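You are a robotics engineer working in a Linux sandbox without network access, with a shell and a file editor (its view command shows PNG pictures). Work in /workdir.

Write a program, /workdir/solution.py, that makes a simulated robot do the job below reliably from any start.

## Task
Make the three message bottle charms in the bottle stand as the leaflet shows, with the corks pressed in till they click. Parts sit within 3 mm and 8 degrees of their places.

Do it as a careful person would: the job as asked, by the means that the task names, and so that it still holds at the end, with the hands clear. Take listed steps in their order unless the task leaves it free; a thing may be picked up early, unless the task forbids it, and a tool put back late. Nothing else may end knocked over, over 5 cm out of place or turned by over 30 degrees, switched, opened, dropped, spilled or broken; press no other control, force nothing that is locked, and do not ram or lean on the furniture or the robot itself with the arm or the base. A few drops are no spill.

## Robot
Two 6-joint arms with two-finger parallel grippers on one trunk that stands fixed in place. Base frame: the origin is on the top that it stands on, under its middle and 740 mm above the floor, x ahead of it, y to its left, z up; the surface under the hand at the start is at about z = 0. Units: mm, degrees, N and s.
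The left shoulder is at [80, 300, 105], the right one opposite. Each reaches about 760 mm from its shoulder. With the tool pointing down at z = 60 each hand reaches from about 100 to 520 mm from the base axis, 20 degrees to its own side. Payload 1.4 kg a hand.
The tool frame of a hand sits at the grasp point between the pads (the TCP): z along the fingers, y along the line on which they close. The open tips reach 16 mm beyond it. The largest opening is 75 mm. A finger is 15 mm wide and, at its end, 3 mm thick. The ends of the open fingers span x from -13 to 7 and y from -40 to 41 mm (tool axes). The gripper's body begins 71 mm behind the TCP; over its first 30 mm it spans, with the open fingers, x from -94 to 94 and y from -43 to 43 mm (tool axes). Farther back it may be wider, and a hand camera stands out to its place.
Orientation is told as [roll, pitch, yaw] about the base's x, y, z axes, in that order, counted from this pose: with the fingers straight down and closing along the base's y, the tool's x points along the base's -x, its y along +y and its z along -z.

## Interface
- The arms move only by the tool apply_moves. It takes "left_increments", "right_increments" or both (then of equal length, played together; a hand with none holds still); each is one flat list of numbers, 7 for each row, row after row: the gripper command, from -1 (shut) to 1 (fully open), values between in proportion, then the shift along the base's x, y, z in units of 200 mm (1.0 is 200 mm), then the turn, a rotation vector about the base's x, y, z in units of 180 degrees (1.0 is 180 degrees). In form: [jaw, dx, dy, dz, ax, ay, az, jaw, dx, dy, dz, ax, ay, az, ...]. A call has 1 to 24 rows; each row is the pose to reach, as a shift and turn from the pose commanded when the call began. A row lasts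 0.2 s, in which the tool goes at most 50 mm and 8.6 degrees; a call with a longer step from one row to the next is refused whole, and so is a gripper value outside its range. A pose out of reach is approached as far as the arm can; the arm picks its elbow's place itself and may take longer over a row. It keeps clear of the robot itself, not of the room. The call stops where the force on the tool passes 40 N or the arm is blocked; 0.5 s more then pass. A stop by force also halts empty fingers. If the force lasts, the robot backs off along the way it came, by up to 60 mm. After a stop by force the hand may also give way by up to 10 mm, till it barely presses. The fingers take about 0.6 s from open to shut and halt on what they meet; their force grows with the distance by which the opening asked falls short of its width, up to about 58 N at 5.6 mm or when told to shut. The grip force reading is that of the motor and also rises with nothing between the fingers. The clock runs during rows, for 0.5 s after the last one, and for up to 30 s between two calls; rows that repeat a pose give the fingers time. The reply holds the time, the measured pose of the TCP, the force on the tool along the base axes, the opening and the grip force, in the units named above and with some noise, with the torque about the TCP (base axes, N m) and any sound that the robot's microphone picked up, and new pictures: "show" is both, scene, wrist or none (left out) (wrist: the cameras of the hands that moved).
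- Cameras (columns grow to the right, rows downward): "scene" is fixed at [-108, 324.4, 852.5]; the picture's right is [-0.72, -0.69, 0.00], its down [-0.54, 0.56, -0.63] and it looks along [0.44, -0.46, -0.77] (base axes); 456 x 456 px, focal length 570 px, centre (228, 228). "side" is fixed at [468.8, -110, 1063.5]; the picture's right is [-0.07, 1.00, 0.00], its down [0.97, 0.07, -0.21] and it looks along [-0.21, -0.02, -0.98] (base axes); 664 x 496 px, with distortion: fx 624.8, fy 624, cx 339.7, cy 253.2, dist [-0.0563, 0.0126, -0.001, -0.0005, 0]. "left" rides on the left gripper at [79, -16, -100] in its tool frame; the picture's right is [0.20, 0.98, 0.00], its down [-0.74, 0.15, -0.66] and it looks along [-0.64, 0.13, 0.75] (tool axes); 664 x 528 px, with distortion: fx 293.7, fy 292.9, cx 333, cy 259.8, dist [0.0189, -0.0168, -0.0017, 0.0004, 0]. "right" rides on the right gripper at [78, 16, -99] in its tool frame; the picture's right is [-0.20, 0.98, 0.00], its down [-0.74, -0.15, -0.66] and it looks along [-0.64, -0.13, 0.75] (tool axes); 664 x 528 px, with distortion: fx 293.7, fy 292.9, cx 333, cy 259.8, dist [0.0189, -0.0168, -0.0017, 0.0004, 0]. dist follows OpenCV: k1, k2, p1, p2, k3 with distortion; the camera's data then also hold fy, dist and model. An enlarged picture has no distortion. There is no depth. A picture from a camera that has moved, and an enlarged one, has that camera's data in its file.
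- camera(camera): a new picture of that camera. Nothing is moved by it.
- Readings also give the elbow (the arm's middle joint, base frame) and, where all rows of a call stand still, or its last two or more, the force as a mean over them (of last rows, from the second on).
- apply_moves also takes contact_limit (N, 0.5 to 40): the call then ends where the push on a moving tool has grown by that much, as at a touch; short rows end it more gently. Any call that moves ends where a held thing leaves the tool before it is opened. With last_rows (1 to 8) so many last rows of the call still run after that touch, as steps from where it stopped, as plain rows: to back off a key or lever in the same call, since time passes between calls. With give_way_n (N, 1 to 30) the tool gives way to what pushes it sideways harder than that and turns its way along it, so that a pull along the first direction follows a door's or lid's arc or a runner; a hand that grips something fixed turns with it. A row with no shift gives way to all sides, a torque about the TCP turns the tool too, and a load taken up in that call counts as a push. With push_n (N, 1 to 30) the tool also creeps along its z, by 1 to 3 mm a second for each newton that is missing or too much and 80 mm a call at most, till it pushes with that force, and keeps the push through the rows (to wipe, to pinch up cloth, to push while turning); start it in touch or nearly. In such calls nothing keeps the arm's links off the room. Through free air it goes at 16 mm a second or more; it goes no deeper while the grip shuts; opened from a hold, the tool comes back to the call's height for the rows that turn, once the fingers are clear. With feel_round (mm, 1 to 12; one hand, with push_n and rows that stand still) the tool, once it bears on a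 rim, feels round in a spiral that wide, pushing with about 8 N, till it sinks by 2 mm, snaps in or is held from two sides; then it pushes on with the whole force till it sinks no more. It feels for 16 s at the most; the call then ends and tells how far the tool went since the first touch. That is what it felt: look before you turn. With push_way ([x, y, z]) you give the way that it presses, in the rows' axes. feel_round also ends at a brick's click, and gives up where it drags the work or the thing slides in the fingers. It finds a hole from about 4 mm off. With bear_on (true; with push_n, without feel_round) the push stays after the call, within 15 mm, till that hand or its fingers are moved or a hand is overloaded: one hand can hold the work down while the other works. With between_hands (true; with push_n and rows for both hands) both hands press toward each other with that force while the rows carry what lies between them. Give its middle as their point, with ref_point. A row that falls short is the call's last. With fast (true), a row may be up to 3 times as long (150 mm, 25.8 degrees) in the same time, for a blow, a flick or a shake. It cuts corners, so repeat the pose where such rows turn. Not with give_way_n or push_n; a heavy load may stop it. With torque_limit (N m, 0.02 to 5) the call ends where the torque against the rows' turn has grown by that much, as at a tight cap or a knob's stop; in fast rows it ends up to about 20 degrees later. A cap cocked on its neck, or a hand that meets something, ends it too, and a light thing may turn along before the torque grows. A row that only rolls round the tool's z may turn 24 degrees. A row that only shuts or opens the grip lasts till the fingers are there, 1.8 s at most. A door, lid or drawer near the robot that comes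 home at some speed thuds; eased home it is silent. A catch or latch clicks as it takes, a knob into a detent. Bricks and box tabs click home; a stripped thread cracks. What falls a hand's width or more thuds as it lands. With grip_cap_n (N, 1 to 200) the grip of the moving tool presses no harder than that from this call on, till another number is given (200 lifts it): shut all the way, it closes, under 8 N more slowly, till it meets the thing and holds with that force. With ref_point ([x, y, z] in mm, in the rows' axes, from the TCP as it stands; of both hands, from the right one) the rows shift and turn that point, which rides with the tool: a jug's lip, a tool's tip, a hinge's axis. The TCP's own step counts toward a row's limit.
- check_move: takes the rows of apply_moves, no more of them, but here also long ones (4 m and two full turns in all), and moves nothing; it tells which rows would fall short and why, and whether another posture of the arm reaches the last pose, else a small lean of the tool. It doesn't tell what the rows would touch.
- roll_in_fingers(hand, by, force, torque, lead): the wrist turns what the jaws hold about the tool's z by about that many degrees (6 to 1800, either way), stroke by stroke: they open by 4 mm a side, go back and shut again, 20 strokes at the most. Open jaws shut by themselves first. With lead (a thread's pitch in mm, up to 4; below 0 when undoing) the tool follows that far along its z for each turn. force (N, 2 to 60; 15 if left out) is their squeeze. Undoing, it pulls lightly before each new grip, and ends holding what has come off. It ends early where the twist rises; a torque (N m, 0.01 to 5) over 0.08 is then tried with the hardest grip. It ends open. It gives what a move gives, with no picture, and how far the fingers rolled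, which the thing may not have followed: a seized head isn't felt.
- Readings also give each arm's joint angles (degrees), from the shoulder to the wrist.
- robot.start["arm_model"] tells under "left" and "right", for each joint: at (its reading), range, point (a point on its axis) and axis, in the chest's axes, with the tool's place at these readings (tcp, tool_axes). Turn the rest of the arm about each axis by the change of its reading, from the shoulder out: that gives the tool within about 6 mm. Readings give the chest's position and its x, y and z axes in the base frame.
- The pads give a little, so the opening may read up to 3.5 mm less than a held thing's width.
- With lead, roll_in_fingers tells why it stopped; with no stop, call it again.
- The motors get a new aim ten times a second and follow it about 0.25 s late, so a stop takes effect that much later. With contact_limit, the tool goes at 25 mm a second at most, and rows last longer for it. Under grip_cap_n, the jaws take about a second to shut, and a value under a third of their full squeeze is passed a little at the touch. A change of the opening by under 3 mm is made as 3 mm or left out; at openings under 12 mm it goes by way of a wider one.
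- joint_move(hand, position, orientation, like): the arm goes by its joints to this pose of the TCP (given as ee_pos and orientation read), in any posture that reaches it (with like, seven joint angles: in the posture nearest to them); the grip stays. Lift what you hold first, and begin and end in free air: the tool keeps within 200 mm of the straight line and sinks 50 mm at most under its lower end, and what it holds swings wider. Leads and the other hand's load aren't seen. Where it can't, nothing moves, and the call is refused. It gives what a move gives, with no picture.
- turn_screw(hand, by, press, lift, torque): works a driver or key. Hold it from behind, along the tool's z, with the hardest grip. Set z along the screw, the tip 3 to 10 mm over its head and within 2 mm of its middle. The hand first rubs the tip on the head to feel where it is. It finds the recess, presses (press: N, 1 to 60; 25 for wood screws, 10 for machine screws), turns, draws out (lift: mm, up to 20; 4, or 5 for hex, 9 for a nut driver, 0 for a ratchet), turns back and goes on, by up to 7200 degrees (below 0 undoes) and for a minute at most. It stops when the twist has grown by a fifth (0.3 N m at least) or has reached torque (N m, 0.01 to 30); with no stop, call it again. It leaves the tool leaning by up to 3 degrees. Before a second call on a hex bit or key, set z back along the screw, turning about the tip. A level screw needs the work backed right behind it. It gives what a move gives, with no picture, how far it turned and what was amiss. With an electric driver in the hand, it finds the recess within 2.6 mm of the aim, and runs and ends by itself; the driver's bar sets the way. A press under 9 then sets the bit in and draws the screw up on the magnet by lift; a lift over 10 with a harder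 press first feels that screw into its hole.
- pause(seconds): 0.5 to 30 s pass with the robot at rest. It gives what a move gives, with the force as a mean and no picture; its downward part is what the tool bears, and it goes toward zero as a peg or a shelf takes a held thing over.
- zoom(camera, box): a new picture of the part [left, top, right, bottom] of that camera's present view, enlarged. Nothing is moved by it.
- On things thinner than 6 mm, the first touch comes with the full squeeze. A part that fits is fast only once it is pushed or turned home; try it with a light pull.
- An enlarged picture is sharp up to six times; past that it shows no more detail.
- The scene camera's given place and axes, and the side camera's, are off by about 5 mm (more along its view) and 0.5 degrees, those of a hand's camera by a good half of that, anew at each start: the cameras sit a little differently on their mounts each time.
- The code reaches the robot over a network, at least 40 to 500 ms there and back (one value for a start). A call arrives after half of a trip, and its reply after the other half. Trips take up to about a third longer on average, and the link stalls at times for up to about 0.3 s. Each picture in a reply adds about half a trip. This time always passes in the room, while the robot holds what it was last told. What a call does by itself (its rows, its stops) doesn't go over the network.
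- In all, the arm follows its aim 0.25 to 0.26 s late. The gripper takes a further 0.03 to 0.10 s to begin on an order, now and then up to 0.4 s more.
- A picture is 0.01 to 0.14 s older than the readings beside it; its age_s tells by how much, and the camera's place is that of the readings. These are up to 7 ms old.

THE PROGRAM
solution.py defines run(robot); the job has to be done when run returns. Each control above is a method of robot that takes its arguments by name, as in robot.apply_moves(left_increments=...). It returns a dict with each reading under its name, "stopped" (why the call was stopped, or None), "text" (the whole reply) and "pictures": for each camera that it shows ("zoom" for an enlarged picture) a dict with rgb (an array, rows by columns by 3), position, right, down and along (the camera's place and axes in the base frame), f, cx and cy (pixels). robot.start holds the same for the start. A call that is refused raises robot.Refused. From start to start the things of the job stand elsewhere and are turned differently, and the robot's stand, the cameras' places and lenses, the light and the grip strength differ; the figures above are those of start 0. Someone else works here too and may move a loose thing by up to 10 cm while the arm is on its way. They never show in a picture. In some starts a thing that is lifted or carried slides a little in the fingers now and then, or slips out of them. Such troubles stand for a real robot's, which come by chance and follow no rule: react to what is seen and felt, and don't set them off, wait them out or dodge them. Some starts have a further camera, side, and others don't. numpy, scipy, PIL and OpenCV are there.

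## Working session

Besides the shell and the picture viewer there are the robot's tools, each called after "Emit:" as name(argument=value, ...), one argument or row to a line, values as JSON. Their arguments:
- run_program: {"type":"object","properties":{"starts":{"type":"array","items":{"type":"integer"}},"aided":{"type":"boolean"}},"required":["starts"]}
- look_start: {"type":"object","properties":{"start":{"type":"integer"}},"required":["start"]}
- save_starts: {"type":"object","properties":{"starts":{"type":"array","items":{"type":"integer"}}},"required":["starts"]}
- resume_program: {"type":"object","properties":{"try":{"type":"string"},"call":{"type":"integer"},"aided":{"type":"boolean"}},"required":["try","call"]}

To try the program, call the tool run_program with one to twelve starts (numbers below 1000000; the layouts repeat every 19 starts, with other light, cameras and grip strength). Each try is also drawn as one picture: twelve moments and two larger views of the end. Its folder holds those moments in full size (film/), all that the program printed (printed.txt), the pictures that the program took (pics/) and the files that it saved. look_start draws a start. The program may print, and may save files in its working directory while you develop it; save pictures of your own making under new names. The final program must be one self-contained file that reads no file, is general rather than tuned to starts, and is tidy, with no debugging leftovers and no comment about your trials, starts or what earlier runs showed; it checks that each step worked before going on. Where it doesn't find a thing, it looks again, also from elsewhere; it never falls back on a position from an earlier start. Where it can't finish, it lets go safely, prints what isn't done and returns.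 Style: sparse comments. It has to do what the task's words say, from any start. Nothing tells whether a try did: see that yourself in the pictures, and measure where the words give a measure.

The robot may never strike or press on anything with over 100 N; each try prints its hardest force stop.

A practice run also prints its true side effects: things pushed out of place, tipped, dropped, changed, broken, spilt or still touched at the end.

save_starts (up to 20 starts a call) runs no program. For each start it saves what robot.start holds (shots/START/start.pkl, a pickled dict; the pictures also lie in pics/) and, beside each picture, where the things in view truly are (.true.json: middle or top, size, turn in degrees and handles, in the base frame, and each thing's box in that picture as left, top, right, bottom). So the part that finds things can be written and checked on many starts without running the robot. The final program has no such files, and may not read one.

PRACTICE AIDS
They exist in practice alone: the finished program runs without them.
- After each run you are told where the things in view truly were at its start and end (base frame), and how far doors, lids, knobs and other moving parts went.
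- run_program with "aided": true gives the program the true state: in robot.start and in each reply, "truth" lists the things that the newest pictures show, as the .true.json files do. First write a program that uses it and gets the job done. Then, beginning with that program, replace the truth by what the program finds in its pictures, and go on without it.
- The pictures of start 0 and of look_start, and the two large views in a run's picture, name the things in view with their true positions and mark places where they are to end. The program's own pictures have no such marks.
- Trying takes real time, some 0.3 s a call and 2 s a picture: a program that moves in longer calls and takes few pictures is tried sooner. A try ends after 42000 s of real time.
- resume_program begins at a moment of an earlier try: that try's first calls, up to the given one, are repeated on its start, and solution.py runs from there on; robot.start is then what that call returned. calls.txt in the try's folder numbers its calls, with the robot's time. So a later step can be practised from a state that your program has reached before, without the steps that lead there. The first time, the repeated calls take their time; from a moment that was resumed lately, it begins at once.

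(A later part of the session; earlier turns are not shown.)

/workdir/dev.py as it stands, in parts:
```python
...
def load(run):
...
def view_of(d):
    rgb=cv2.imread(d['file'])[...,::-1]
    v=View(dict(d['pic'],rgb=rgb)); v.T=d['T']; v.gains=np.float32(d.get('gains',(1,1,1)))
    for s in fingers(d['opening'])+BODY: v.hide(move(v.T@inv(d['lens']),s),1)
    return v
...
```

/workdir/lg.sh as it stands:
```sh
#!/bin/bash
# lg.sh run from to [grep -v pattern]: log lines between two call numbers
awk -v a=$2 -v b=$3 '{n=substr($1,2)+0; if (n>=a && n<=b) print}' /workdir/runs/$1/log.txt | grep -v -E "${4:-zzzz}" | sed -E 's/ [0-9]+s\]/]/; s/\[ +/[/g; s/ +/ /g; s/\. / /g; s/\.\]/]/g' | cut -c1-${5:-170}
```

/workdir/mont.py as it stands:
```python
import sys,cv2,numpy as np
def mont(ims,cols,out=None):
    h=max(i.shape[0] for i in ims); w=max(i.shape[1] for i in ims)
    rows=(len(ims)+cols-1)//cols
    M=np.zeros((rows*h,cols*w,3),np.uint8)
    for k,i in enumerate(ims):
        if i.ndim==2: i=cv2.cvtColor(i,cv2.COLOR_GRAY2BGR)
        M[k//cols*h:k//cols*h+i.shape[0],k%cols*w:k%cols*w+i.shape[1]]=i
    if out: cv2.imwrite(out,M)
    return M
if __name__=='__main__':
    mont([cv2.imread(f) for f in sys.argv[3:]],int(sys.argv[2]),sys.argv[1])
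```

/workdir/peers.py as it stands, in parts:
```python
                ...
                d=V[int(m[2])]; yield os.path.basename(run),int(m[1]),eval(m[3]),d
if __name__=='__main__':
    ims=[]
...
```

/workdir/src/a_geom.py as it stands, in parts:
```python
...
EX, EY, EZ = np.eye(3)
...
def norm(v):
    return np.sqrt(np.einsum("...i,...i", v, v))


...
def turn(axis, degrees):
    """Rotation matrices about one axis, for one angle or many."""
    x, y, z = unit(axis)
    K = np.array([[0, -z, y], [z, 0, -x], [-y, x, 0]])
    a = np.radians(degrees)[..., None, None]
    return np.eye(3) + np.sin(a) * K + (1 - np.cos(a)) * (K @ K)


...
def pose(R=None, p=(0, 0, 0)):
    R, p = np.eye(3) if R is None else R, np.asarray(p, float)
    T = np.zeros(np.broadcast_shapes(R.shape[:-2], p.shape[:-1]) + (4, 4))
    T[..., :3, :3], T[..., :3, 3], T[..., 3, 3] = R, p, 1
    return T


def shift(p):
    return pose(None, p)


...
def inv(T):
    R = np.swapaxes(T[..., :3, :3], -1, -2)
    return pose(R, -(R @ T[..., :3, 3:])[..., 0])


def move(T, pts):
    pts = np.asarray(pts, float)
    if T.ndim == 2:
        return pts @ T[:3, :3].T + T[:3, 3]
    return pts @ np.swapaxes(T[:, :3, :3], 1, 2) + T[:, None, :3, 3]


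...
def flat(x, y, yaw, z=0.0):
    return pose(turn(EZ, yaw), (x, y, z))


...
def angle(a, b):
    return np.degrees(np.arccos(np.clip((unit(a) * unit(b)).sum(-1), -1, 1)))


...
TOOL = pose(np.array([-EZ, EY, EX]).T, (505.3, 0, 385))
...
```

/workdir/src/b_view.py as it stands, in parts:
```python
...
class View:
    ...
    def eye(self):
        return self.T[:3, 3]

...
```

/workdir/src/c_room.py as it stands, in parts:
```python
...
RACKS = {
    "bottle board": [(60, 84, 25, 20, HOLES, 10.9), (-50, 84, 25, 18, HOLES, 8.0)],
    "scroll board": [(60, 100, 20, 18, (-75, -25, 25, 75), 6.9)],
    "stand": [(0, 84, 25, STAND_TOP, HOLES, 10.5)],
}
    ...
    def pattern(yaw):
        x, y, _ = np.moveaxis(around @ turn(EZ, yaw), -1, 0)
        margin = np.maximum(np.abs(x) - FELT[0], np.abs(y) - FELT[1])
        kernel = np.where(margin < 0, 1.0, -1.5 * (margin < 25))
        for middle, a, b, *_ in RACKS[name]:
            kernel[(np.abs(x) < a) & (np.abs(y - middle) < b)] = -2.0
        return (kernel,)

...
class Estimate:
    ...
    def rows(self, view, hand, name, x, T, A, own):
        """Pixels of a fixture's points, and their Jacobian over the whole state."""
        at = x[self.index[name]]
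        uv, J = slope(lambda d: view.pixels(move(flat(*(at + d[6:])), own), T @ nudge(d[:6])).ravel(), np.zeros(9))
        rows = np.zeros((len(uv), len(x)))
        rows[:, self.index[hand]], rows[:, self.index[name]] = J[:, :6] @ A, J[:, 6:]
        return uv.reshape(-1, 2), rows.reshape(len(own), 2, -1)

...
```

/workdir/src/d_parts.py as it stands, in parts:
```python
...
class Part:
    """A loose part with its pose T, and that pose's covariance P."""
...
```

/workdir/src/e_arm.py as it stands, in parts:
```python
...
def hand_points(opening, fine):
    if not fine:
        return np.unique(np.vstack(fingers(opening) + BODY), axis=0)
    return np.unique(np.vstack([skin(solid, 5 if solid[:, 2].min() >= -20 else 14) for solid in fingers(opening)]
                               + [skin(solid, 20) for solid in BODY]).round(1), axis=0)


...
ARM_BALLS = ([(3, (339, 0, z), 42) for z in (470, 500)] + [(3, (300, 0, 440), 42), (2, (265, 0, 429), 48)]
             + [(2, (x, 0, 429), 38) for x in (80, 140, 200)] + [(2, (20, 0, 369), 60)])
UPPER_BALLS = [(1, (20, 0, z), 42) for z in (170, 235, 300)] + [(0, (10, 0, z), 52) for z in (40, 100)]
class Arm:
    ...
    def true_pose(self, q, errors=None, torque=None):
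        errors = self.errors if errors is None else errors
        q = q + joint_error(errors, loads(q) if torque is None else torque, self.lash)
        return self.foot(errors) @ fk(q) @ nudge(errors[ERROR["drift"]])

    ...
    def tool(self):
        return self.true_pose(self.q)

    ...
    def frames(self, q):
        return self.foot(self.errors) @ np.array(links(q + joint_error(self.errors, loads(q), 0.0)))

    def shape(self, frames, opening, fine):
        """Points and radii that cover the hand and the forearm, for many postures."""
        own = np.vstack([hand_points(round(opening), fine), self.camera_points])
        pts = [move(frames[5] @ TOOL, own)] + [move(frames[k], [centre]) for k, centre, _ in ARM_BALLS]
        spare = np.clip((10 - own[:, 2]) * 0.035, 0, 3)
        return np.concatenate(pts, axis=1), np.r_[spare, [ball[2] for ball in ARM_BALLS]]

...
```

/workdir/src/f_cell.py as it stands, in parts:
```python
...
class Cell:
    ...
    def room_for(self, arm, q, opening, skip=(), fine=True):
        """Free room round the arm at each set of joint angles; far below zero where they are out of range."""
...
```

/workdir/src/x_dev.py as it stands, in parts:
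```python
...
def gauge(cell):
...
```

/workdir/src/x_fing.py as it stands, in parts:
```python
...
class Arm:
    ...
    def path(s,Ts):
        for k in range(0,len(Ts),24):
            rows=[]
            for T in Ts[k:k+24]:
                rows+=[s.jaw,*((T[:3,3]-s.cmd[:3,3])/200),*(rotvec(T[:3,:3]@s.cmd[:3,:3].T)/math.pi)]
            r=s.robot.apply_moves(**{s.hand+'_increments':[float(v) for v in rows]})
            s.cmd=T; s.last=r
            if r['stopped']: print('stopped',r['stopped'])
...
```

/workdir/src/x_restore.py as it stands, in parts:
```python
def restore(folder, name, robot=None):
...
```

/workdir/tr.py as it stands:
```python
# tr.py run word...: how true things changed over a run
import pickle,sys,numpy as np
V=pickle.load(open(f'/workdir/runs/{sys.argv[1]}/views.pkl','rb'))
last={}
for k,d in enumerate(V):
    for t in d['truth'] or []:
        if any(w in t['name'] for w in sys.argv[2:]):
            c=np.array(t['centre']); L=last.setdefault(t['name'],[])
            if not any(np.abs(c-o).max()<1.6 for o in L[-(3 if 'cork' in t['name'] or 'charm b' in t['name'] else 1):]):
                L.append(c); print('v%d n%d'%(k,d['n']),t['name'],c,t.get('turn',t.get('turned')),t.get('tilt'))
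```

View /workdir/v/a.png

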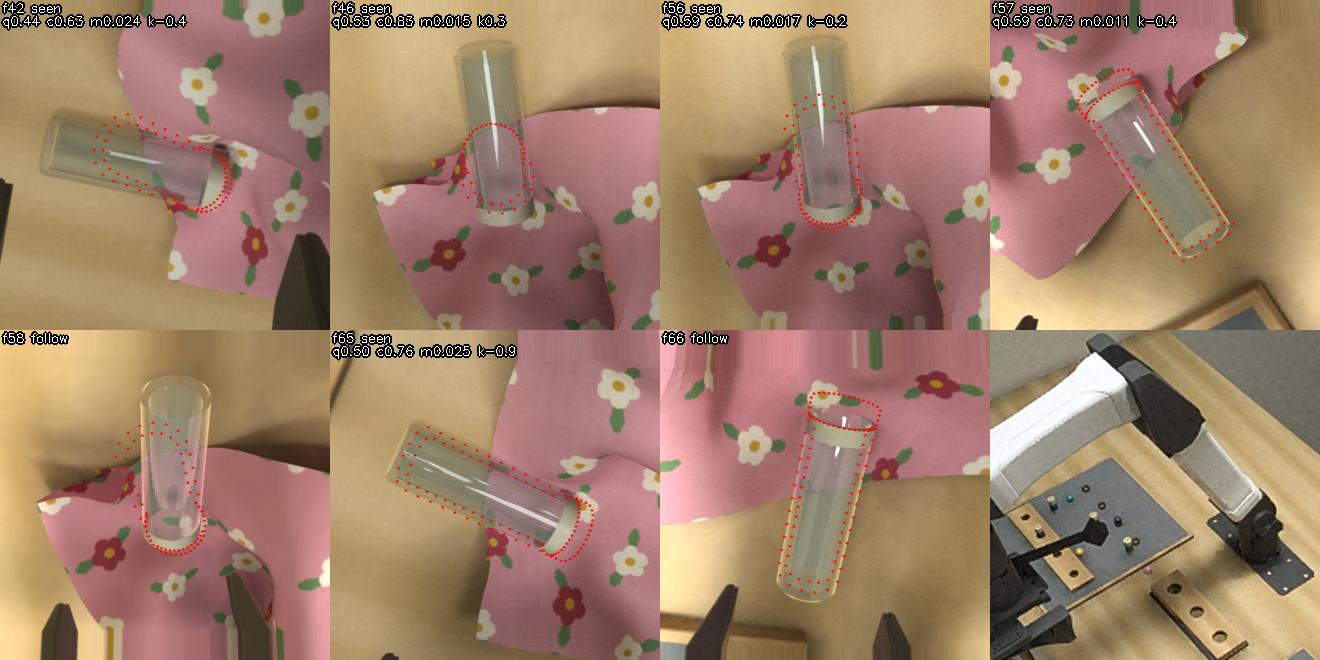

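```bash
cd /workdir; cat > cases.py <<'EOF'
# logged fits with the truth beside them
from dev import *
def G_of(d):
    A=[];B=[]
    for t in d['things']:
        for n in RACKS:
            if n.split()[0] in t['name'] and n.split()[-1] in t['name'] and (n=='stand')==('stand' in t['name']) and n in d['places']:
                A.append(t['centre'][:2]); B.append(d['places'][n][:2,3])
    if not A: return np.eye(4)
    A,B=np.array(A),np.array(B); a,b=A-A.mean(0),B-B.mean(0)
    th=np.degrees(np.arctan2((a[:,0]*b[:,1]-a[:,1]*b[:,0]).sum(),(a*b).sum()))
    return flat(*B.mean(0),th)@flat(*-A.mean(0),0)
def cases(pattern,cond,near=30):
    for run in sorted(sum([glob.glob('runs/'+p) for p in pattern.split()],[])):
        run=os.path.basename(run)
        if not os.path.exists(f'runs/{run}/fits.pkl'): continue
        V=load(run); F=pickle.load(open(f'runs/{run}/fits.pkl','rb'))
        for i,f in enumerate(F):
            if f['view']>=len(V) or not cond(f): continue
            d=V[f['view']]; word={'cork':'stopper'}.get(f['kind'],f['kind'])
            ts=[t for t in d.get('truth') or [] if t['name'].endswith(word) and t['name'].startswith(f['colour'] or '')]
            if not ts: continue
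            G=G_of(d); t=min(ts,key=lambda t:norm(move(G,t['centre'])-f['T'][:3,3]))
            if norm(move(G,t['centre'])-f['T'][:3,3])<near: yield run,i,f,d,V,dict(t,at=move(G,t['centre']),G=G)
EOF
python3 - <<'EOF'
from cases import *
c=collections.Counter()
for run,i,f,d,V,t in cases('01[3-9]*',lambda f:True):
    c[f['kind'],f['tag'],'lying' if t['tilt']>20 else 'up']+=1
    last=t
for k in sorted(c): print(k,c[k])
print(last)
EOF
./lg.sh 019_start33 120 350 'look|  line|seated|jaw|command|NOT' 175 | grep -E "PLAN|gauge|TROUBLE|TEXT|follow" | head -50
```

```text
('bottle', 'NOFOLLOW', 'lying') 1
('bottle', 'NOFOLLOW', 'up') 4
('bottle', 'NOT', 'lying') 12
('bottle', 'NOT', 'up') 4
('bottle', 'follow', 'lying') 27
('bottle', 'follow', 'up') 250
('bottle', 'gauge', 'lying') 7
('bottle', 'gauge', 'up') 121
('bottle', 'seen', 'lying') 27
('bottle', 'seen', 'up') 87
('cork', 'NOFOLLOW', 'lying') 4
('cork', 'NOT', 'lying') 8
('cork', 'follow', 'lying') 56
('cork', 'follow', 'up') 109
('cork', 'gauge', 'lying') 15
('cork', 'gauge', 'up') 115
('cork', 'seen', 'lying') 99
('cork', 'seen', 'up') 2
('pearl', 'NOFOLLOW', 'up') 4
('pearl', 'NOT', 'lying') 26
('pearl', 'NOT', 'up') 55
('pearl', 'follow', 'lying') 2
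('pearl', 'follow', 'up') 35
('pearl', 'gauge', 'lying') 2
('pearl', 'gauge', 'up') 64
('pearl', 'seen', 'lying') 20
('pearl', 'seen', 'up') 94
('scroll', 'NOFOLLOW', 'up') 5
('scroll', 'follow', 'up') 33
('scroll', 'gauge', 'up') 66
('scroll', 'seen', 'up') 106
{'name': 'cork stopper', 'centre': [217.0, -353.0, 76.0], 'size': [20.0, 20.0, 27.0], 'yaw': -93.0, 'tilt': 0, 'foot_top_z': [62.0, 89.0], 'at': array([ 214.6 , -355.09,   76.  ]), 'G': array([[ 1.  ,  0.01,  0.  ,  0.47],
       [-0.01,  1.  ,  0.  , -0.34],
       [ 0.  ,  0.  ,  1.  ,  0.  ],
       [ 0.  ,  0.  ,  0.  ,  1.  ]])}
[123] follow f29 bottle [303.8 -304.1 8.6] [-0.01 -1 0.02] err [-0.2 -0.5 -1.4] tilt 89/90
[123] PLAN bottle [304 -303 10] [-0.01 -1 -0 ] right home cost 42 at [-13.8 0 22.6] lean -56 open 33.5 1s
[128] follow f30 bottle [303.7 -302.7 10.3] [-0.02 -1 0.02] err [-0.2 1 0.3] tilt 89/90
[138] gauge f31 bottle [222.9 -289.4 79.6] [-0.2 -0.25 0.95] q0.79 at [-10 -0.2 32.3] ax [0.6 -0 -0.8] err [7 9.8 -3.4] tilt 19/1
[141] gauge f32 bottle [215.4 -296.8 83.6] [0 0 1] q0.73 at [-10.2 -0.3 32.5] ax [0.6 -0 -0.8] err [4.5 8.3 -7.4] tilt 0/20
[145] gauge f33 bottle [214.6 -297.4 61.5] [0 0 1] q0.75 at [-10.4 -0.4 32.8] ax [0.6 -0 -0.8] err [4.7 8.8 -8.5] tilt 0/20
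[158] TROUBLE install bottle 1 the bottle is not in the stand
[164] PLAN bottle [369 -275 10] [-0.15 0.99 0 ] right home cost 38 at [-13.8 -0 22.6] lean -56 open 33.5 1s
[168] follow f37 bottle [370.6 -275.6 10 ] [-0.18 0.98 0.01] err [0.5 -0.4 -0 ] tilt 89/90
[177] gauge f38 bottle [223.9 -348.4 79.2] [-0.28 -0.15 0.95] q0.78 at [-11.7 -0.2 32.1] ax [0.61 -0 -0.8 ] err [9.3 6.8 -3.8] tilt 19/1
[180] gauge f39 bottle [215.4 -353.9 82.3] [-0 0 1] q0.76 at [-11.9 -0.3 32.4] ax [0.61 -0 -0.79] err [7.8 5.2 -7.7] tilt 0/19
[184] gauge f40 bottle [214.4 -352.4 61.8] [-0 -0 1] q0.74 at [-12 -0.4 32.7] ax [0.6 -0 -0.8] err [7.8 5.7 -8.2] tilt 0/19
[193] TROUBLE install bottle 2 the bottle is not in the stand
[200] PLAN bottle [299 -322 10] [-0.99 -0.17 0 ] right home cost 40 at [4.1 -0 9.8] lean -44 open 33.5 1s
[204] follow f45 bottle [299.7 -321.1 10.9] [-0.99 -0.16 0.03] err [0.9 0.5 0.9] tilt 88/90
[214] gauge f46 bottle [217.2 -293.9 83.9] [-0.05 -0.08 1 ] q0.86 at [7.9 -0.2 11.7] ax [0.62 0 -0.79] err [2.2 3.2 -1.1] tilt 5/2
[218] gauge f47 bottle [214.5 -297.5 62.7] [0 0.01 1 ] q0.85 at [7.7 -0.3 11.6] ax [0.62 0.01 -0.78] err [1.6 2.6 -1.3] tilt 1/7
[227] gauge f48 bottle [215.2 -296.7 63.1] [0.01 -0 1 ] q0.85 at [7.7 -0.4 11.7] ax [0.62 0.01 -0.78] err [1.2 3.4 -0.9] tilt 0/7
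[238] gauge f49 bottle [214.9 -298.6 63 ] [0 -0 1] q0.85 at [7.8 -0.5 11.7] ax [0.62 0.01 -0.78] err [0.9 3.5 -1 ] tilt 0/7
[245] gauge f50 bottle [215 -297.3 62.8] [0 0 1] q0.84 at [7.7 -0.5 11.8] ax [0.63 0.02 -0.78] err [1 3.8 -1.2] tilt 0/7
[252] TROUBLE install bottle 1 the bottle does not go in
[256] gauge f51 bottle [304 -304.8 69.4] [-0 -0 1] q0.84 at [7.8 -0.6 11.9] ax [0.62 0.02 -0.78] err [0.2 3.9 -1.6] tilt 0/7
[264] follow f52 bottle [304.4 -309.1 29.3] [0.01 -0.1 0.99] err [-0.5 2.6 0.3] tilt 6/0
[269] PLAN bottle [351 139 10] [0.17 0.99 -0 ] right relay cost 94 at [-17.7 -0 22.9] lean 118 open 27.5 2s
[275] follow f54 bottle [350.7 138.7 10.4] [0.19 0.98 -0.01] err [1 5 0.4] tilt 91/90
[285] gauge f55 bottle [376 -302.3 51.1] [-0.01 -1 0 ] q0.36 at [-19.5 0.3 21.3] ax [-0.89 0 0.46] err [0.2 -5.9 0.1] tilt 90/90
[293] follow f56 bottle [375.4 -300.8 6.8] [-0.01 -1 0.03] err [-0.4 -3.3 -3.2] tilt 88/90
[293] PLAN bottle [376 -297 9] [-0.01 -1 -0 ] right home cost 36 at [13.8 0 22.6] lean 56 open 33.5 0s
[297] follow f57 bottle [375.9 -297.3 9.2] [-0.01 -1 0 ] err [0 0.2 -0.8] tilt 90/90
[307] gauge f58 bottle [216.3 -354.8 85.2] [-0.02 -0.01 1 ] q0.64 at [13.9 0.2 22.7] ax [-0.81 0.01 -0.58] err [-0.1 -0.4 0.2] tilt 1/0
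[311] gauge f59 bottle [214.3 -353.6 62.6] [-0.01 -0 1 ] q0.66 at [13.8 0.2 22.8] ax [-0.81 0.02 -0.59] err [-0.1 -0.1 0.6] tilt 1/2
[316] TEXT right hand out of reach, approached as far as the arm can: row 3 (row 3: the arm would meet the robot's body; short by 4.0 mm and 0.0 degrees)
[320] gauge f60 bottle [214.6 -356.4 67.3] [-0 0 1] q0.59 at [13.8 0.2 22.8] ax [-0.81 0.02 -0.59] err [0.3 -0 0.3] tilt 0/3
[329] gauge f61 bottle [216 -354.5 69.7] [-0 -0 1] q0.63 at [13.8 0.2 22.8] ax [-0.81 0.02 -0.59] err [0.7 -0 0.7] tilt 0/3
[340] gauge f62 bottle [218.1 -354.6 72.7] [-0.1 -0.03 1 ] q0.64 at [10.8 -0.3 25.1] ax [-0.75 0.03 -0.67] err [3.8 0.9 1.7] tilt 6/3
[347] TROUBLE install bottle 2 the bottle does not go in
```

```bash
cd /workdir; grep -h "TEXT" runs/01[89]*/log.txt | sed -E 's/\[[0-9]+ [0-9]+s\] //; s/[0-9.]+/N/g' | sort | uniq -c | sort -rn | head; grep -E "^\[(16[0-9]|17[0-5]) " runs/019_start32/log.txt | cut -c1-150 | head -30; cat > t39.py <<'EOF'
from dev import *
cell=restore('runs/019_start32','t199'); arm=cell.arms['right']
def rep(q,w=19):
    fr=arm.frames(q[None]); pts,r=arm.shape(fr,w,True); pts=pts[0]
    print('q',q.round(),'tcp',arm.true_pose(q)[:3,3].round(),'room',cell.room_for(arm,q,w,[arm.held]))
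    own=pts-arm.base[:3,3]; k=np.argmin(norm(own[:,:2])-r); print(' nearest to base axis',own[k].round(),r[k],'tool',move(inv(arm.true_pose(q)),pts[k]).round())
    k=np.argmin(norm(pts[:,:2]-(8,0))-r); print(' nearest to trunk',pts[k].round(),r[k],'tool',move(inv(arm.true_pose(q)),pts[k]).round())
    hand=move(fr[5]@TOOL,np.vstack([arm.camera_points[:27],hand_points(w,True)]))[0]
    for k,c,R in ARM_BALLS+UPPER_BALLS:
        d=norm(hand-move(fr[k][0],c))-R
        if k<3 and d.min()<60: print('  link',k,c,'%.0f'%d.min(),move(inv(arm.true_pose(q)),hand[d.argmin()]).round())
if __name__=='__main__':
    V=load('019_start32')
    for d in V:
        if d['tag']=='wide' and d['n'] in range(160,200): rep(d['q'])
    V=load('019_start33')
    for d in V:
        if d['tag']=='wide' and d['n'] in range(305,330): rep(d['q'])
EOF
python3 t39.py
```

```text
     22 TEXT heard: snap
     13 TEXT right hand out of reach, approached as far as the arm can: row N (row N: the arm would meet the robot's body; short by N mm and N degrees)
      1 TEXT stopped in row N (right hand): the held thing left the tool; the commanded pose is now the measured one
      1 TEXT right hand out of reach, approached as far as the arm can: row N (row N: joint N at its end (N is at the shoulder); short by N mm and N degrees)
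      1 TEXT heard: pop
[160 301s] look v61 right [ 86. -10.  59.  74.  48. -48.] ['bo', 'sc'] inno [0.57 0.15]
[161 302s] gauge f32 bottle [ 214.6 -246.4   84.6] [ 0.02 -0.01  1.  ] q0.78 at [-6.7 -0.3 16.2] ax [ 0.83 -0.   -0.55] err [ 0.1 -0.2  0.6] tilt 1/1
[162 304s] TEXT right hand out of reach, approached as far as the arm can: row 1 (row 1: the arm would meet the robot's body; short by 8.0 mm and 0.0 
[162 304s]   line right left [-0.79  0.15 15.43] 1.21 F [0.4 0.3 0.1] w 19.1
[163 305s] TEXT right hand out of reach, approached as far as the arm can: row 1 (row 1: the arm would meet the robot's body; short by 5.0 mm and 0.0 
[163 305s]   line right left [-0.79  0.15 22.43] 1.21 F [ 1.2 -0.5 -0.7] w 19.1
[164 305s] look v63 right [ 86. -10.  59.  74.  48. -48.] ['bo', 'sc'] inno [0.52 0.12]
[165 307s] gauge f33 bottle [ 214.6 -246.4   84.6] [ 0.02 -0.01  1.  ] q0.78 at [-6.7 -0.3 16.1] ax [ 0.83 -0.01 -0.55] err [ 0.  -0.2  0.6] tilt 1/1
[166 308s] TEXT right hand out of reach, approached as far as the arm can: row 1 (row 1: the arm would meet the robot's body; short by 5.0 mm and 0.0 
[166 308s]   line right left [-0.84  0.17 27.49] 1.20 F [1.2 0.1 0.2] w 19.1
[167 309s] TEXT right hand out of reach, approached as far as the arm can: row 2 (row 2: the arm would meet the robot's body; short by 3.0 mm and 0.0 
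[167 309s]   line right left [-0.84  0.17 30.99] 1.20 F [ 0.5  0.1 -0.5] w 19.1
[168 310s]   line right left [ 0.85  0.97 29.71] 1.09 F [ 3.  -3.4 -1.5] w 19.1
[169 312s]   line right left [ 0.87  0.77 31.11] 1.05 F [-0.1 -0.8  0.8] w 19.1
[170 313s]   line right left [ 0.64 -1.04 30.4 ] 0.94 F [ 0.7  0.4 -0.7] w 19.1
[171 314s]   line right left [ 0.57  1.07 31.11] 1.05 F [-0.4 -0.5  0.4] w 19.1
[172 315s] TEXT right hand out of reach, approached as far as the arm can: row 2 (row 2: the arm would meet the robot's body; short by 4.0 mm and 0.0 
[172 315s]   line right left [ 0.57  1.07 40.61] 1.05 F [ 1.1 -0.5  1.3] w 19.1
[173 317s]   line right left [ 0.02  0.64 39.18] 0.80 F [ 1.  -0.6 -0.6] w 19.1
[174 318s]   line right left [ 0.4   1.81 40.5 ] 1.05 F [0.5 0.4 0. ] w 19.1
[175 319s] look v65 right [ 86. -13.  56.  79.  48. -49.] ['bo', 'sc'] inno [0.43 0.17]
q [ 86. -10.  59.  74.  48. -48.] tcp [ 206. -241.   99.] room [20.42]
 nearest to base axis [ -7. -27. 364.] 60.0 tool [ 168.  150. -224.]
 nearest to trunk [  70. -100.  119.] 42.0 tool [ -90.  -54. -166.]
  link 2 (265, 0, 429) -4 [ -14.  -28. -175.]
  link 2 (200, 0, 429) 44 [ -14.    9. -175.]
  link 1 (20, 0, 170) 42 [ -9.  43. -86.]
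  link 0 (10, 0, 40) 22 [-94.  43. -64.]
  link 0 (10, 0, 100) 20 [-60.  43. -86.]
q [ 86. -10.  59.  74.  48. -48.] tcp [ 206. -241.   99.] room [20.42]
 nearest to base axis [ -7. -27. 364.] 60.0 tool [ 168.  150. -224.]
 nearest to trunk [  70. -100.  119.] 42.0 tool [ -90.  -54. -166.]
  link 2 (265, 0, 429) -4 [ -14.  -28. -175.]
  link 2 (200, 0, 429) 44 [ -14.    9. -175.]
  link 1 (20, 0, 170) 42 [ -9.  43. -86.]
  link 0 (10, 0, 40) 22 [-94.  43. -64.]
  link 0 (10, 0, 100) 20 [-60.  43. -86.]
q [ 86. -13.  56.  79.  48. -49.] tcp [ 207. -239.  117.] room [22.29]
 nearest to base axis [ -8. -40. 361.] 60.0 tool [ 154.  162. -209.]
 nearest to trunk [ 71. -99. 137.] 42.0 tool [ -90.  -54. -166.]
  link 2 (265, 0, 429) -4 [ -14.  -28. -175.]
  link 2 (200, 0, 429) 40 [ -14.    9. -175.]
  link 1 (20, 0, 170) 41 [ -9.  43. -86.]
  link 0 (10, 0, 40) 30 [-94.  43. -64.]
  link 0 (10, 0, 100) 22 [-77.  43. -75.]
q [ 86. -14.  57.  79.  48. -49.] tcp [ 208. -241.  117.] room [22.58]
 nearest to base axis [ -8. -42. 361.] 60.0 tool [ 154.  163. -209.]
 nearest to trunk [  72. -101.  138.] 42.0 tool [ -90.  -54. -166.]
  link 2 (265, 0, 429) -4 [ -14.  -28. -175.]
  link 2 (200, 0, 429) 40 [ -14.    9. -175.]
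  link 1 (20, 0, 170) 41 [ -9.  43. -86.]
  link 0 (10, 0, 40) 29 [-94.  43. -64.]
  link 0 (10, 0, 100) 21 [-77.  43. -75.]
q [ 86. -14.  57.  79.  48. -49.] tcp [ 207. -241.  118.] room [22.28]
 nearest to base axis [ -8. -43. 361.] 60.0 tool [ 153.  164. -208.]
 nearest to trunk [  72. -101.  139.] 42.0 tool [ -89.  -54. -166.]
  link 2 (265, 0, 429) -4 [ -14.  -28. -175.]
  link 2 (200, 0, 429) 40 [ -14.    9. -175.]
  link 1 (20, 0, 170) 41 [ -9.  43. -86.]
  link 0 (10, 0, 40) 29 [-94.  43. -64.]
  link 0 (10, 0, 100) 21 [-77.  43. -75.]
q [-67. -38.  52.  75. -56. -88.] tcp [ 208. -360.  112.] room [19.68]
 nearest to base axis [-10.  12. 342.] 38.0 tool [-131.  122. -226.]
 nearest to trunk [  -1. -168.  312.] 60.0 tool [-107.  253. -212.]
  link 2 (265, 0, 429) -1 [ -72.    9. -175.]
  link 2 (200, 0, 429) 35 [ -72.   28. -175.]
  link 1 (20, 0, 170) 57 [  8.  43. -86.]
  link 0 (10, 0, 40) 40 [ 94.  28. -98.]
  link 0 (10, 0, 100) 20 [  82.   36. -110.]
q [-65. -39.  56.  69. -55. -86.] tcp [ 206. -359.   89.] room [15.54]
 nearest to base axis [ -9.  12. 331.] 38.0 tool [-134.  122. -235.]
 nearest to trunk [  -4. -168.  310.] 60.0 tool [-116.  254. -227.]
  link 2 (265, 0, 429) -1 [ -72.    9. -175.]
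  link 2 (200, 0, 429) 39 [ -72.   28. -175.]
  link 1 (20, 0, 170) 59 [  8.  43. -86.]
  link 0 (10, 0, 40) 29 [ 82.  30. -96.]
  link 0 (10, 0, 100) 20 [  82.   36. -110.]
q [-65. -38.  55.  70. -54. -85.] tcp [ 207. -361.   94.] room [20.07]
 nearest to base axis [ -9.  10. 335.] 38.0 tool [-131.  123. -235.]
 nearest to trunk [  -5. -170.  312.] 60.0 tool [-110.  256. -226.]
  link 2 (265, 0, 429) -1 [ -72.    9. -175.]
  link 2 (200, 0, 429) 38 [ -72.   28. -175.]
  link 1 (20, 0, 170) 59 [  8.  43. -86.]
  link 0 (10, 0, 40) 34 [ 82.  30. -96.]
  link 0 (10, 0, 100) 21 [  82.   36. -110.]
q [-64. -39.  54.  69. -54. -83.] tcp [ 208. -359.   97.] room [19.38]
 nearest to base axis [-10.  12. 336.] 38.0 tool [-127.  126. -235.]
 nearest to trunk [  -8. -169.  310.] 60.0 tool [-103.  257. -227.]
  link 2 (265, 0, 429) -1 [ -72.    9. -175.]
  link 2 (200, 0, 429) 39 [ -72.   28. -175.]
  link 1 (20, 0, 170) 60 [  8.  43. -86.]
  link 0 (10, 0, 40) 35 [ 82.  30. -96.]
  link 0 (10, 0, 100) 20 [  82.   36. -110.]
```

```bash
cd /workdir; cat > tg.py <<'EOF'
# tg.py kind [slip]: replays the in-hand measurements against the truth
from cases import *
kind=sys.argv[1]; slip=float(sys.argv[2]) if len(sys.argv)>2 else 0
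cell=restore('runs/019_start32','t199'); rng=np.random.default_rng(1); rows=[]; prev=None
for run,i,f,d,V,t in cases('01[7-9]* 02*',lambda f:f['kind']==kind and f['tag']=='gauge'):
    if d['grasp'] is None: continue
    v=view_of(d); tool=v.T@inv(d['lens']); prior=d['grasp']; T0=tool@prior
    if norm(T0[:3,3]-t['at'])>3.5 or (kind!='pearl' and abs(angle(T0[:3,2],EZ)-t['tilt'])>3.5 and abs(angle(-T0[:3,2],EZ)-t['tilt'])>3.5): continue
    class A: pass
    arm=A(); arm.lens=d['lens']; arm.held=Part(kind,f['colour'],T0); pad=shift((0,0,10))
    arm.grasp=shift((rng.uniform(-1,1)*slip/8,0,rng.uniform(-1,1)*slip/8))@pad@pose(turn(EY,rng.uniform(-1,1)*slip*(kind!='pearl')))@inv(pad)@prior
    try: q=cell.gauge(arm,v)
    except Trouble: print(run,i,'lost'); continue
    T=arm.held.T; e=T[:3,3]-t['at']; tilt=angle(T[:3,2],EZ)-t['tilt'] if kind!='pearl' else 0
    endon=angle(T0[:3,2],v.eye-T0[:3,3]); rows.append((norm(e),abs(tilt),angle(T[:3,2],T0[:3,2]),endon,q))
    if norm(e)>3 or rows[-1][2]>4.5: print(run,i,'err',e.round(1),'tilt %.0f turned %.0f endon %.0f q%.2f'%(tilt,rows[-1][2],endon,q))
r=np.array(rows); print(len(r),'median',np.median(r,0),'90%',np.percentile(r,90,axis=0))
EOF
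time python3 tg.py bottle
```

```text
018_start20 30 err [-1.7  0.6  2.7] tilt -0 turned 1 endon 50 q0.54
019_start24 35 err [ 6.5  3.7 -0.9] tilt 10 turned 12 endon 13 q0.84
019_start32 71 err [ 9.2 -5.  -2.8] tilt 16 turned 18 endon 20 q0.78
019_start32 84 err [10.6  1.3 -1.6] tilt 17 turned 19 endon 18 q0.79
019_start32 98 err [ 3.1 -1.8 -0.5] tilt 4 turned 6 endon 12 q0.84
019_start32 99 err [ 2.8 -1.5  0. ] tilt -1 turned 0 endon 10 q0.85
019_start33 31 err [ 7.   9.8 -3.4] tilt 18 turned 19 endon 19 q0.79
019_start33 38 err [ 9.3  6.8 -3.8] tilt 18 turned 19 endon 19 q0.78
019_start33 46 err [ 2.2  3.2 -1.1] tilt 3 turned 6 endon 11 q0.86
019_start33 62 err [3.8 0.9 1.7] tilt 3 turned 6 endon 83 q0.64
89 median [ 0.74  0.43  0.34 41.1   0.61] 90% [ 3.21  2.73  2.25 64.48  0.79]
real	0m50.045s
user	0m48.837s
sys	0m2.103s
```

```bash
cd /workdir; grep -h -B12 -A6 -E "left the tool|heard: pop" runs/01[89]*/log.txt | grep -v "look" | sed -E 's/ [0-9]+s\]/]/; s/\[ +/[/g; s/ +/ /g' | cut -c1-150; grep -l -E "left the tool|heard: pop" runs/01[89]*/log.txt
```

```text
[338] PLAN yellow pearl [303. -537. 12.] [0. 0. 1.] right home cost 28 at [0. 0. 13.5] lean 0 open 27.0 2s
[339] jaw 27.0 {} 27.0 0.0
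[342] follow f86 yellow pearl [302.2 -538. 11.1] [-0. 0. 1.] err [-93.5 -195.8 -3.9] tilt 0/0
[342] seated [301.4 -536.4 14.6] err [-94.3 -194.2 -0.4] tilt 0/0
[343] line right left [1.22 -0.19 -0.04] 0.85 F [0.7 0.2 0.6] w 27.0
[344] line right left [-0.04 -1.22 0.06] 0.76 F [0.7 0.2 -0.3] w 27.0
[345] line right left [0.05 -0.66 -0.04] 0.76 F [-0.1 -0.1 0.3] w 27.0
[346] line right left [-0.74 -0.02 -0.1 ] 0.77 F [-2.9 4.8 0.4] w 27.0
[347] jaw 0 {'grip_cap_n': 14} 13.3 17.7
[348] line right left [1.64 0.5 -11.21] 1.12 F [-0.5 0.2 -3.3] w 13.3
[348] command off [-1.6 -0.5 11.4]
[349] STOP stopped in row 3 (right hand): the held thing left the tool; the commanded pose is now the measured one
[349] TEXT stopped in row 3 (right hand): the held thing left the tool; the commanded pose is now the measured one
[349] TROUBLE install pearl 1 the right arm was stopped: stopped in row 3 (right hand): the held thing left the tool; the commanded pose is now the me
[350] jaw 9.0 {} 9.9 0.1
[350] BEGIN install pearl 2 clock 555.2
[351] command off [-1.6 0.9 -1.5]
[353] NOT f87 teal pearl [386.1 -445.4 6.4] [-0.02 0.02 1. ] q0.05 c0.00 m0.006 k0.0 err [10.5 -377.7 -0.6] tilt 2/88
--
[418] gauge f86 cork [309.4 -202.2 96.2] [-0. -0. 1.] q0.67 at [0.3 -0.3 11.9] ax [-0.01 0. -1. ] err [0.7 0. 0.2] tilt 0/1
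[418] eyelet 89.5 0.89
[418] follow f87 bottle [309.9 -201.5 41.2] [0.01 0.01 1. ] err [0.2 -0.3 0.2] tilt 0/0
[418] seated [310.2 -201.3 41. ] err [0.5 -0.1 0. ] tilt 0/0
[419] line right left [-0.01 -0.94 0.71] 0.48 F [1.1 0.2 0.8] w 18.3
[420] line right left [-0.15 0.38 -0.52] 0.22 F [-0.2 -0.5 1.1] w 18.3
[421] line right left [0.45 0.18 0.55] 0.34 F [0. 0.5 0.6] w 18.3
[422] jaw 0 {'grip_cap_n': 200} 18.0 57.0
[423] push 10 F [2.9 1.6 9.4] z 87.0 
[424] TEXT heard: snap
[424] push 15 F [2. 0.8 15. ] z 85.6 snapped
[425] TEXT heard: pop
[425] line right left [-0.06 -0.58 1.86] 0.21 F [-4.9 -1.4 2. ] w 18.0
[425] eased F [-4.9 -1.4 2. ] z 87.5
[426] jaw 35.5 {} 35.0 0.1
[427] line right left [0.13 0.35 -5.96] 0.91 F [-0.5 -0.7 -0.9] w 35.0
[427] command off [-0. -0.4 6.2]
runs/018_start19/log.txt
runs/018_start20/log.txt
```

```bash
cd /workdir; for r in runs/01[89]_*; do echo -n "$r "; grep -E "push |eased|heard" $r/log.txt | sed -E 's/\[[0-9]+ [0-9]+s\] +//; s/\[ +/[/g; s/ +/ /g; s/TEXT heard://; s/ snapped//' | tr '\n' ';' | sed 's/;push 10/\n   push 10/g'; echo; done | cut -c1-210; python3 tr.py 018_start20 stopper | tail -8
```

```text
runs/018_start19 
runs/018_start20 push 10 F [2.9 1.6 9.4] z 87.0 ; snap;push 15 F [2. 0.8 15. ] z 85.6; pop;eased F [-4.9 -1.4 2. ] z 87.5;
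runs/018_start22 push 10 F [2. 0.8 9. ] z 88.6 ; snap;push 15 F [1.6 0.4 15.1] z 87.1;eased F [-3.1 -0.7 2.6] z 88.2
   push 10 F [2.8 -0.3 9.5] z 88.4 ;push 15 F [2.6 -0.2 14.9] z 87.8 ; snap;push 20 F [0.6 -1.1 20.1] z 86.4;eased F [-3.8 -1.2 1.4] z 87.8
   push 10 F [0.8 0.2 9.6] z 88.4 ; snap;push 15 F [0.5 1.1 15.6] z 87.3;eased F [-2.1 -0.4 -1.5] z 88.7;
runs/018_start28 push 10 F [0.5 -0.1 10.3] z 88.8 ;push 15 F [1.5 -0.6 15.9] z 88.6 ; snap;push 20 F [1. -0.6 19.7] z 87.2;eased F [-1.9 -0.2 -0.2] z 88.7
   push 10 F [1.5 -0. 10. ] z 88.4 ;push 15 F [0.6 0.4 15.6] z 87.8 ; snap;push 20 F [0.4 0.6 20.2] z 86.5;eased F [-2.4 1.6 -0.4] z 88.0;
runs/019_start19 push 10 F [2.5 1.8 9.4] z 88.6 ;push 15 F [2.5 1.9 15. ] z 87.7 ; snap;push 20 F [2. 1.7 19.1] z 85.0;eased F [-3.9 -2.3 4. ] z 86.6
   push 10 F [2.5 0.8 8.7] z 87.2 ;push 15 F [2.4 0.8 15.2] z 86.5 ;push 20 F [0.5 0.1 19.3] z 85.4 ; snap;push 24 F [0. 0.2 23.8] z 84.4;eased F [-4. -1.7 6.3] z 86.0
   push 10 F [1.2 0. 9.5] z 88.1 ;push 15 F [0.4 0.1 15.6] z 86.8 ;push 20 F [-0.5 0.3 20.1] z 86.2 ; snap;push 24 F [-2.8 0.2 23.8] z 84.3;eased F [-3.6 0.3 6.2] z 86.5;
runs/019_start20 push 10 F [2.6 1.3 9.3] z 87.7 ;push 15 F [2.8 1.8 14.7] z 87.0 ; snap;push 20 F [0.8 1.1 19.1] z 85.1;eased F [-4.5 -2.2 5.2] z 86.5
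   push 10 F [2.4 1.4 9.6] z 87.5 ;push 15 F [0.7 0.4 14.5] z 86.1 ; snap;push 20 F [0.8 1.2 19.8] z 85.0;eased F [-3.2 -0.9 4.7] z 86.4
   push 10 F [2.6 0. 9.4] z 88.0 ;push 15 F [2.3 0.2 15.1] z 87.1 ; snap;push 20 F [0.9 0. 19.3] z 85.4;eased F [-4.1 -0.1 3.6] z 87.2;
runs/019_start24  snap
   push 10 F [0.5 -0.3 9.7] z 87.4;eased F [-1.9 -1.1 1.2] z 88.1
   push 10 F [1.4 -0.1 10.1] z 87.9 ;push 15 F [1.8 0.4 15.7] z 87.5 ; snap;push 20 F [0.7 0.2 20. ] z 86.0;eased F [-3.6 -0.6 -1.7] z 88.8
   push 10 F [1.3 0. 10. ] z 88.6 ; snap;push 15 F [1.1 0.4 15.3] z 87.1;eased F [-2.2 1.1 0.1] z 88.4;
runs/019_start28 push 10 F [1.4 0.4 10.1] z 88.0 ;push 15 F [1.2 0.3 15.8] z 87.6 ; snap;push 20 F [1.2 0.3 20.1] z 86.2;eased F [-2.6 -0.6 -0.4] z 88.7
   push 10 F [0.7 -0.3 10.3] z 87.8 ;push 15 F [-0.9 -1.2 15.9] z 87.0 ;push 20 F [-1.3 -2.4 20.2] z 85.3 ; snap;push 24 F [-2.8 -2.5 23.9] z 84.0;eased F [-1.4 0.9 -0.2] z 87.1
   push 10 F [1.2 0.5 10.6] z 87.8 ; snap;push 15 F [0.6 0.7 15.4] z 86.6;eased F [-3. 1.8 0.2] z 87.7;
runs/019_start32  snap
   push 10 F [0.8 -1. 10.3] z 87.4;eased F [-2.6 -1.2 0.1] z 87.9
   push 10 F [1.3 -0.4 10. ] z 88.4 ;push 15 F [0.9 -2. 15.8] z 87.7 ; snap;push 20 F [0.3 -2.3 20.1] z 86.7;eased F [-2.9 -2.5 0.6] z 87.8;
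runs/019_start33 push 10 F [1.7 -0.1 9.9] z 89.0 ;push 15 F [1.6 0.3 16. ] z 88.7 ;push 20 F [0.9 0.1 20.5] z 88.3 ; snap;push 24 F [0.8 0.3 23.8] z 85.8;eased F [-1.1 1. -0.4] z 88.5
   push 10 F [1.6 -0. 9.6] z 88.8 ;push 15 F [0.5 0.1 15.6] z 88.4 ;push 20 F [0.6 0.9 20.3] z 88.0 ; snap;push 24 F [0.6 1. 23.8] z 86.0;eased F [-2.6 1.4 0.3] z 88.2;
v147 n398 cork stopper [304.  10.  32.] None 0
v147 n398 cork stopper [378.  66.  18.] None 90
v151 n413 cork stopper [ 317. -196.  116.] None 1
v152 n414 cork stopper [476. 215.  10.] None 90
v153 n417 cork stopper [ 316. -198.   96.] None 1
v153 n417 cork stopper [378.  66.  18.] None 90
v155 n429 cork stopper [ 317. -198.   77.] None 0
v156 n430 cork stopper [476. 215.  10.] None 90
```

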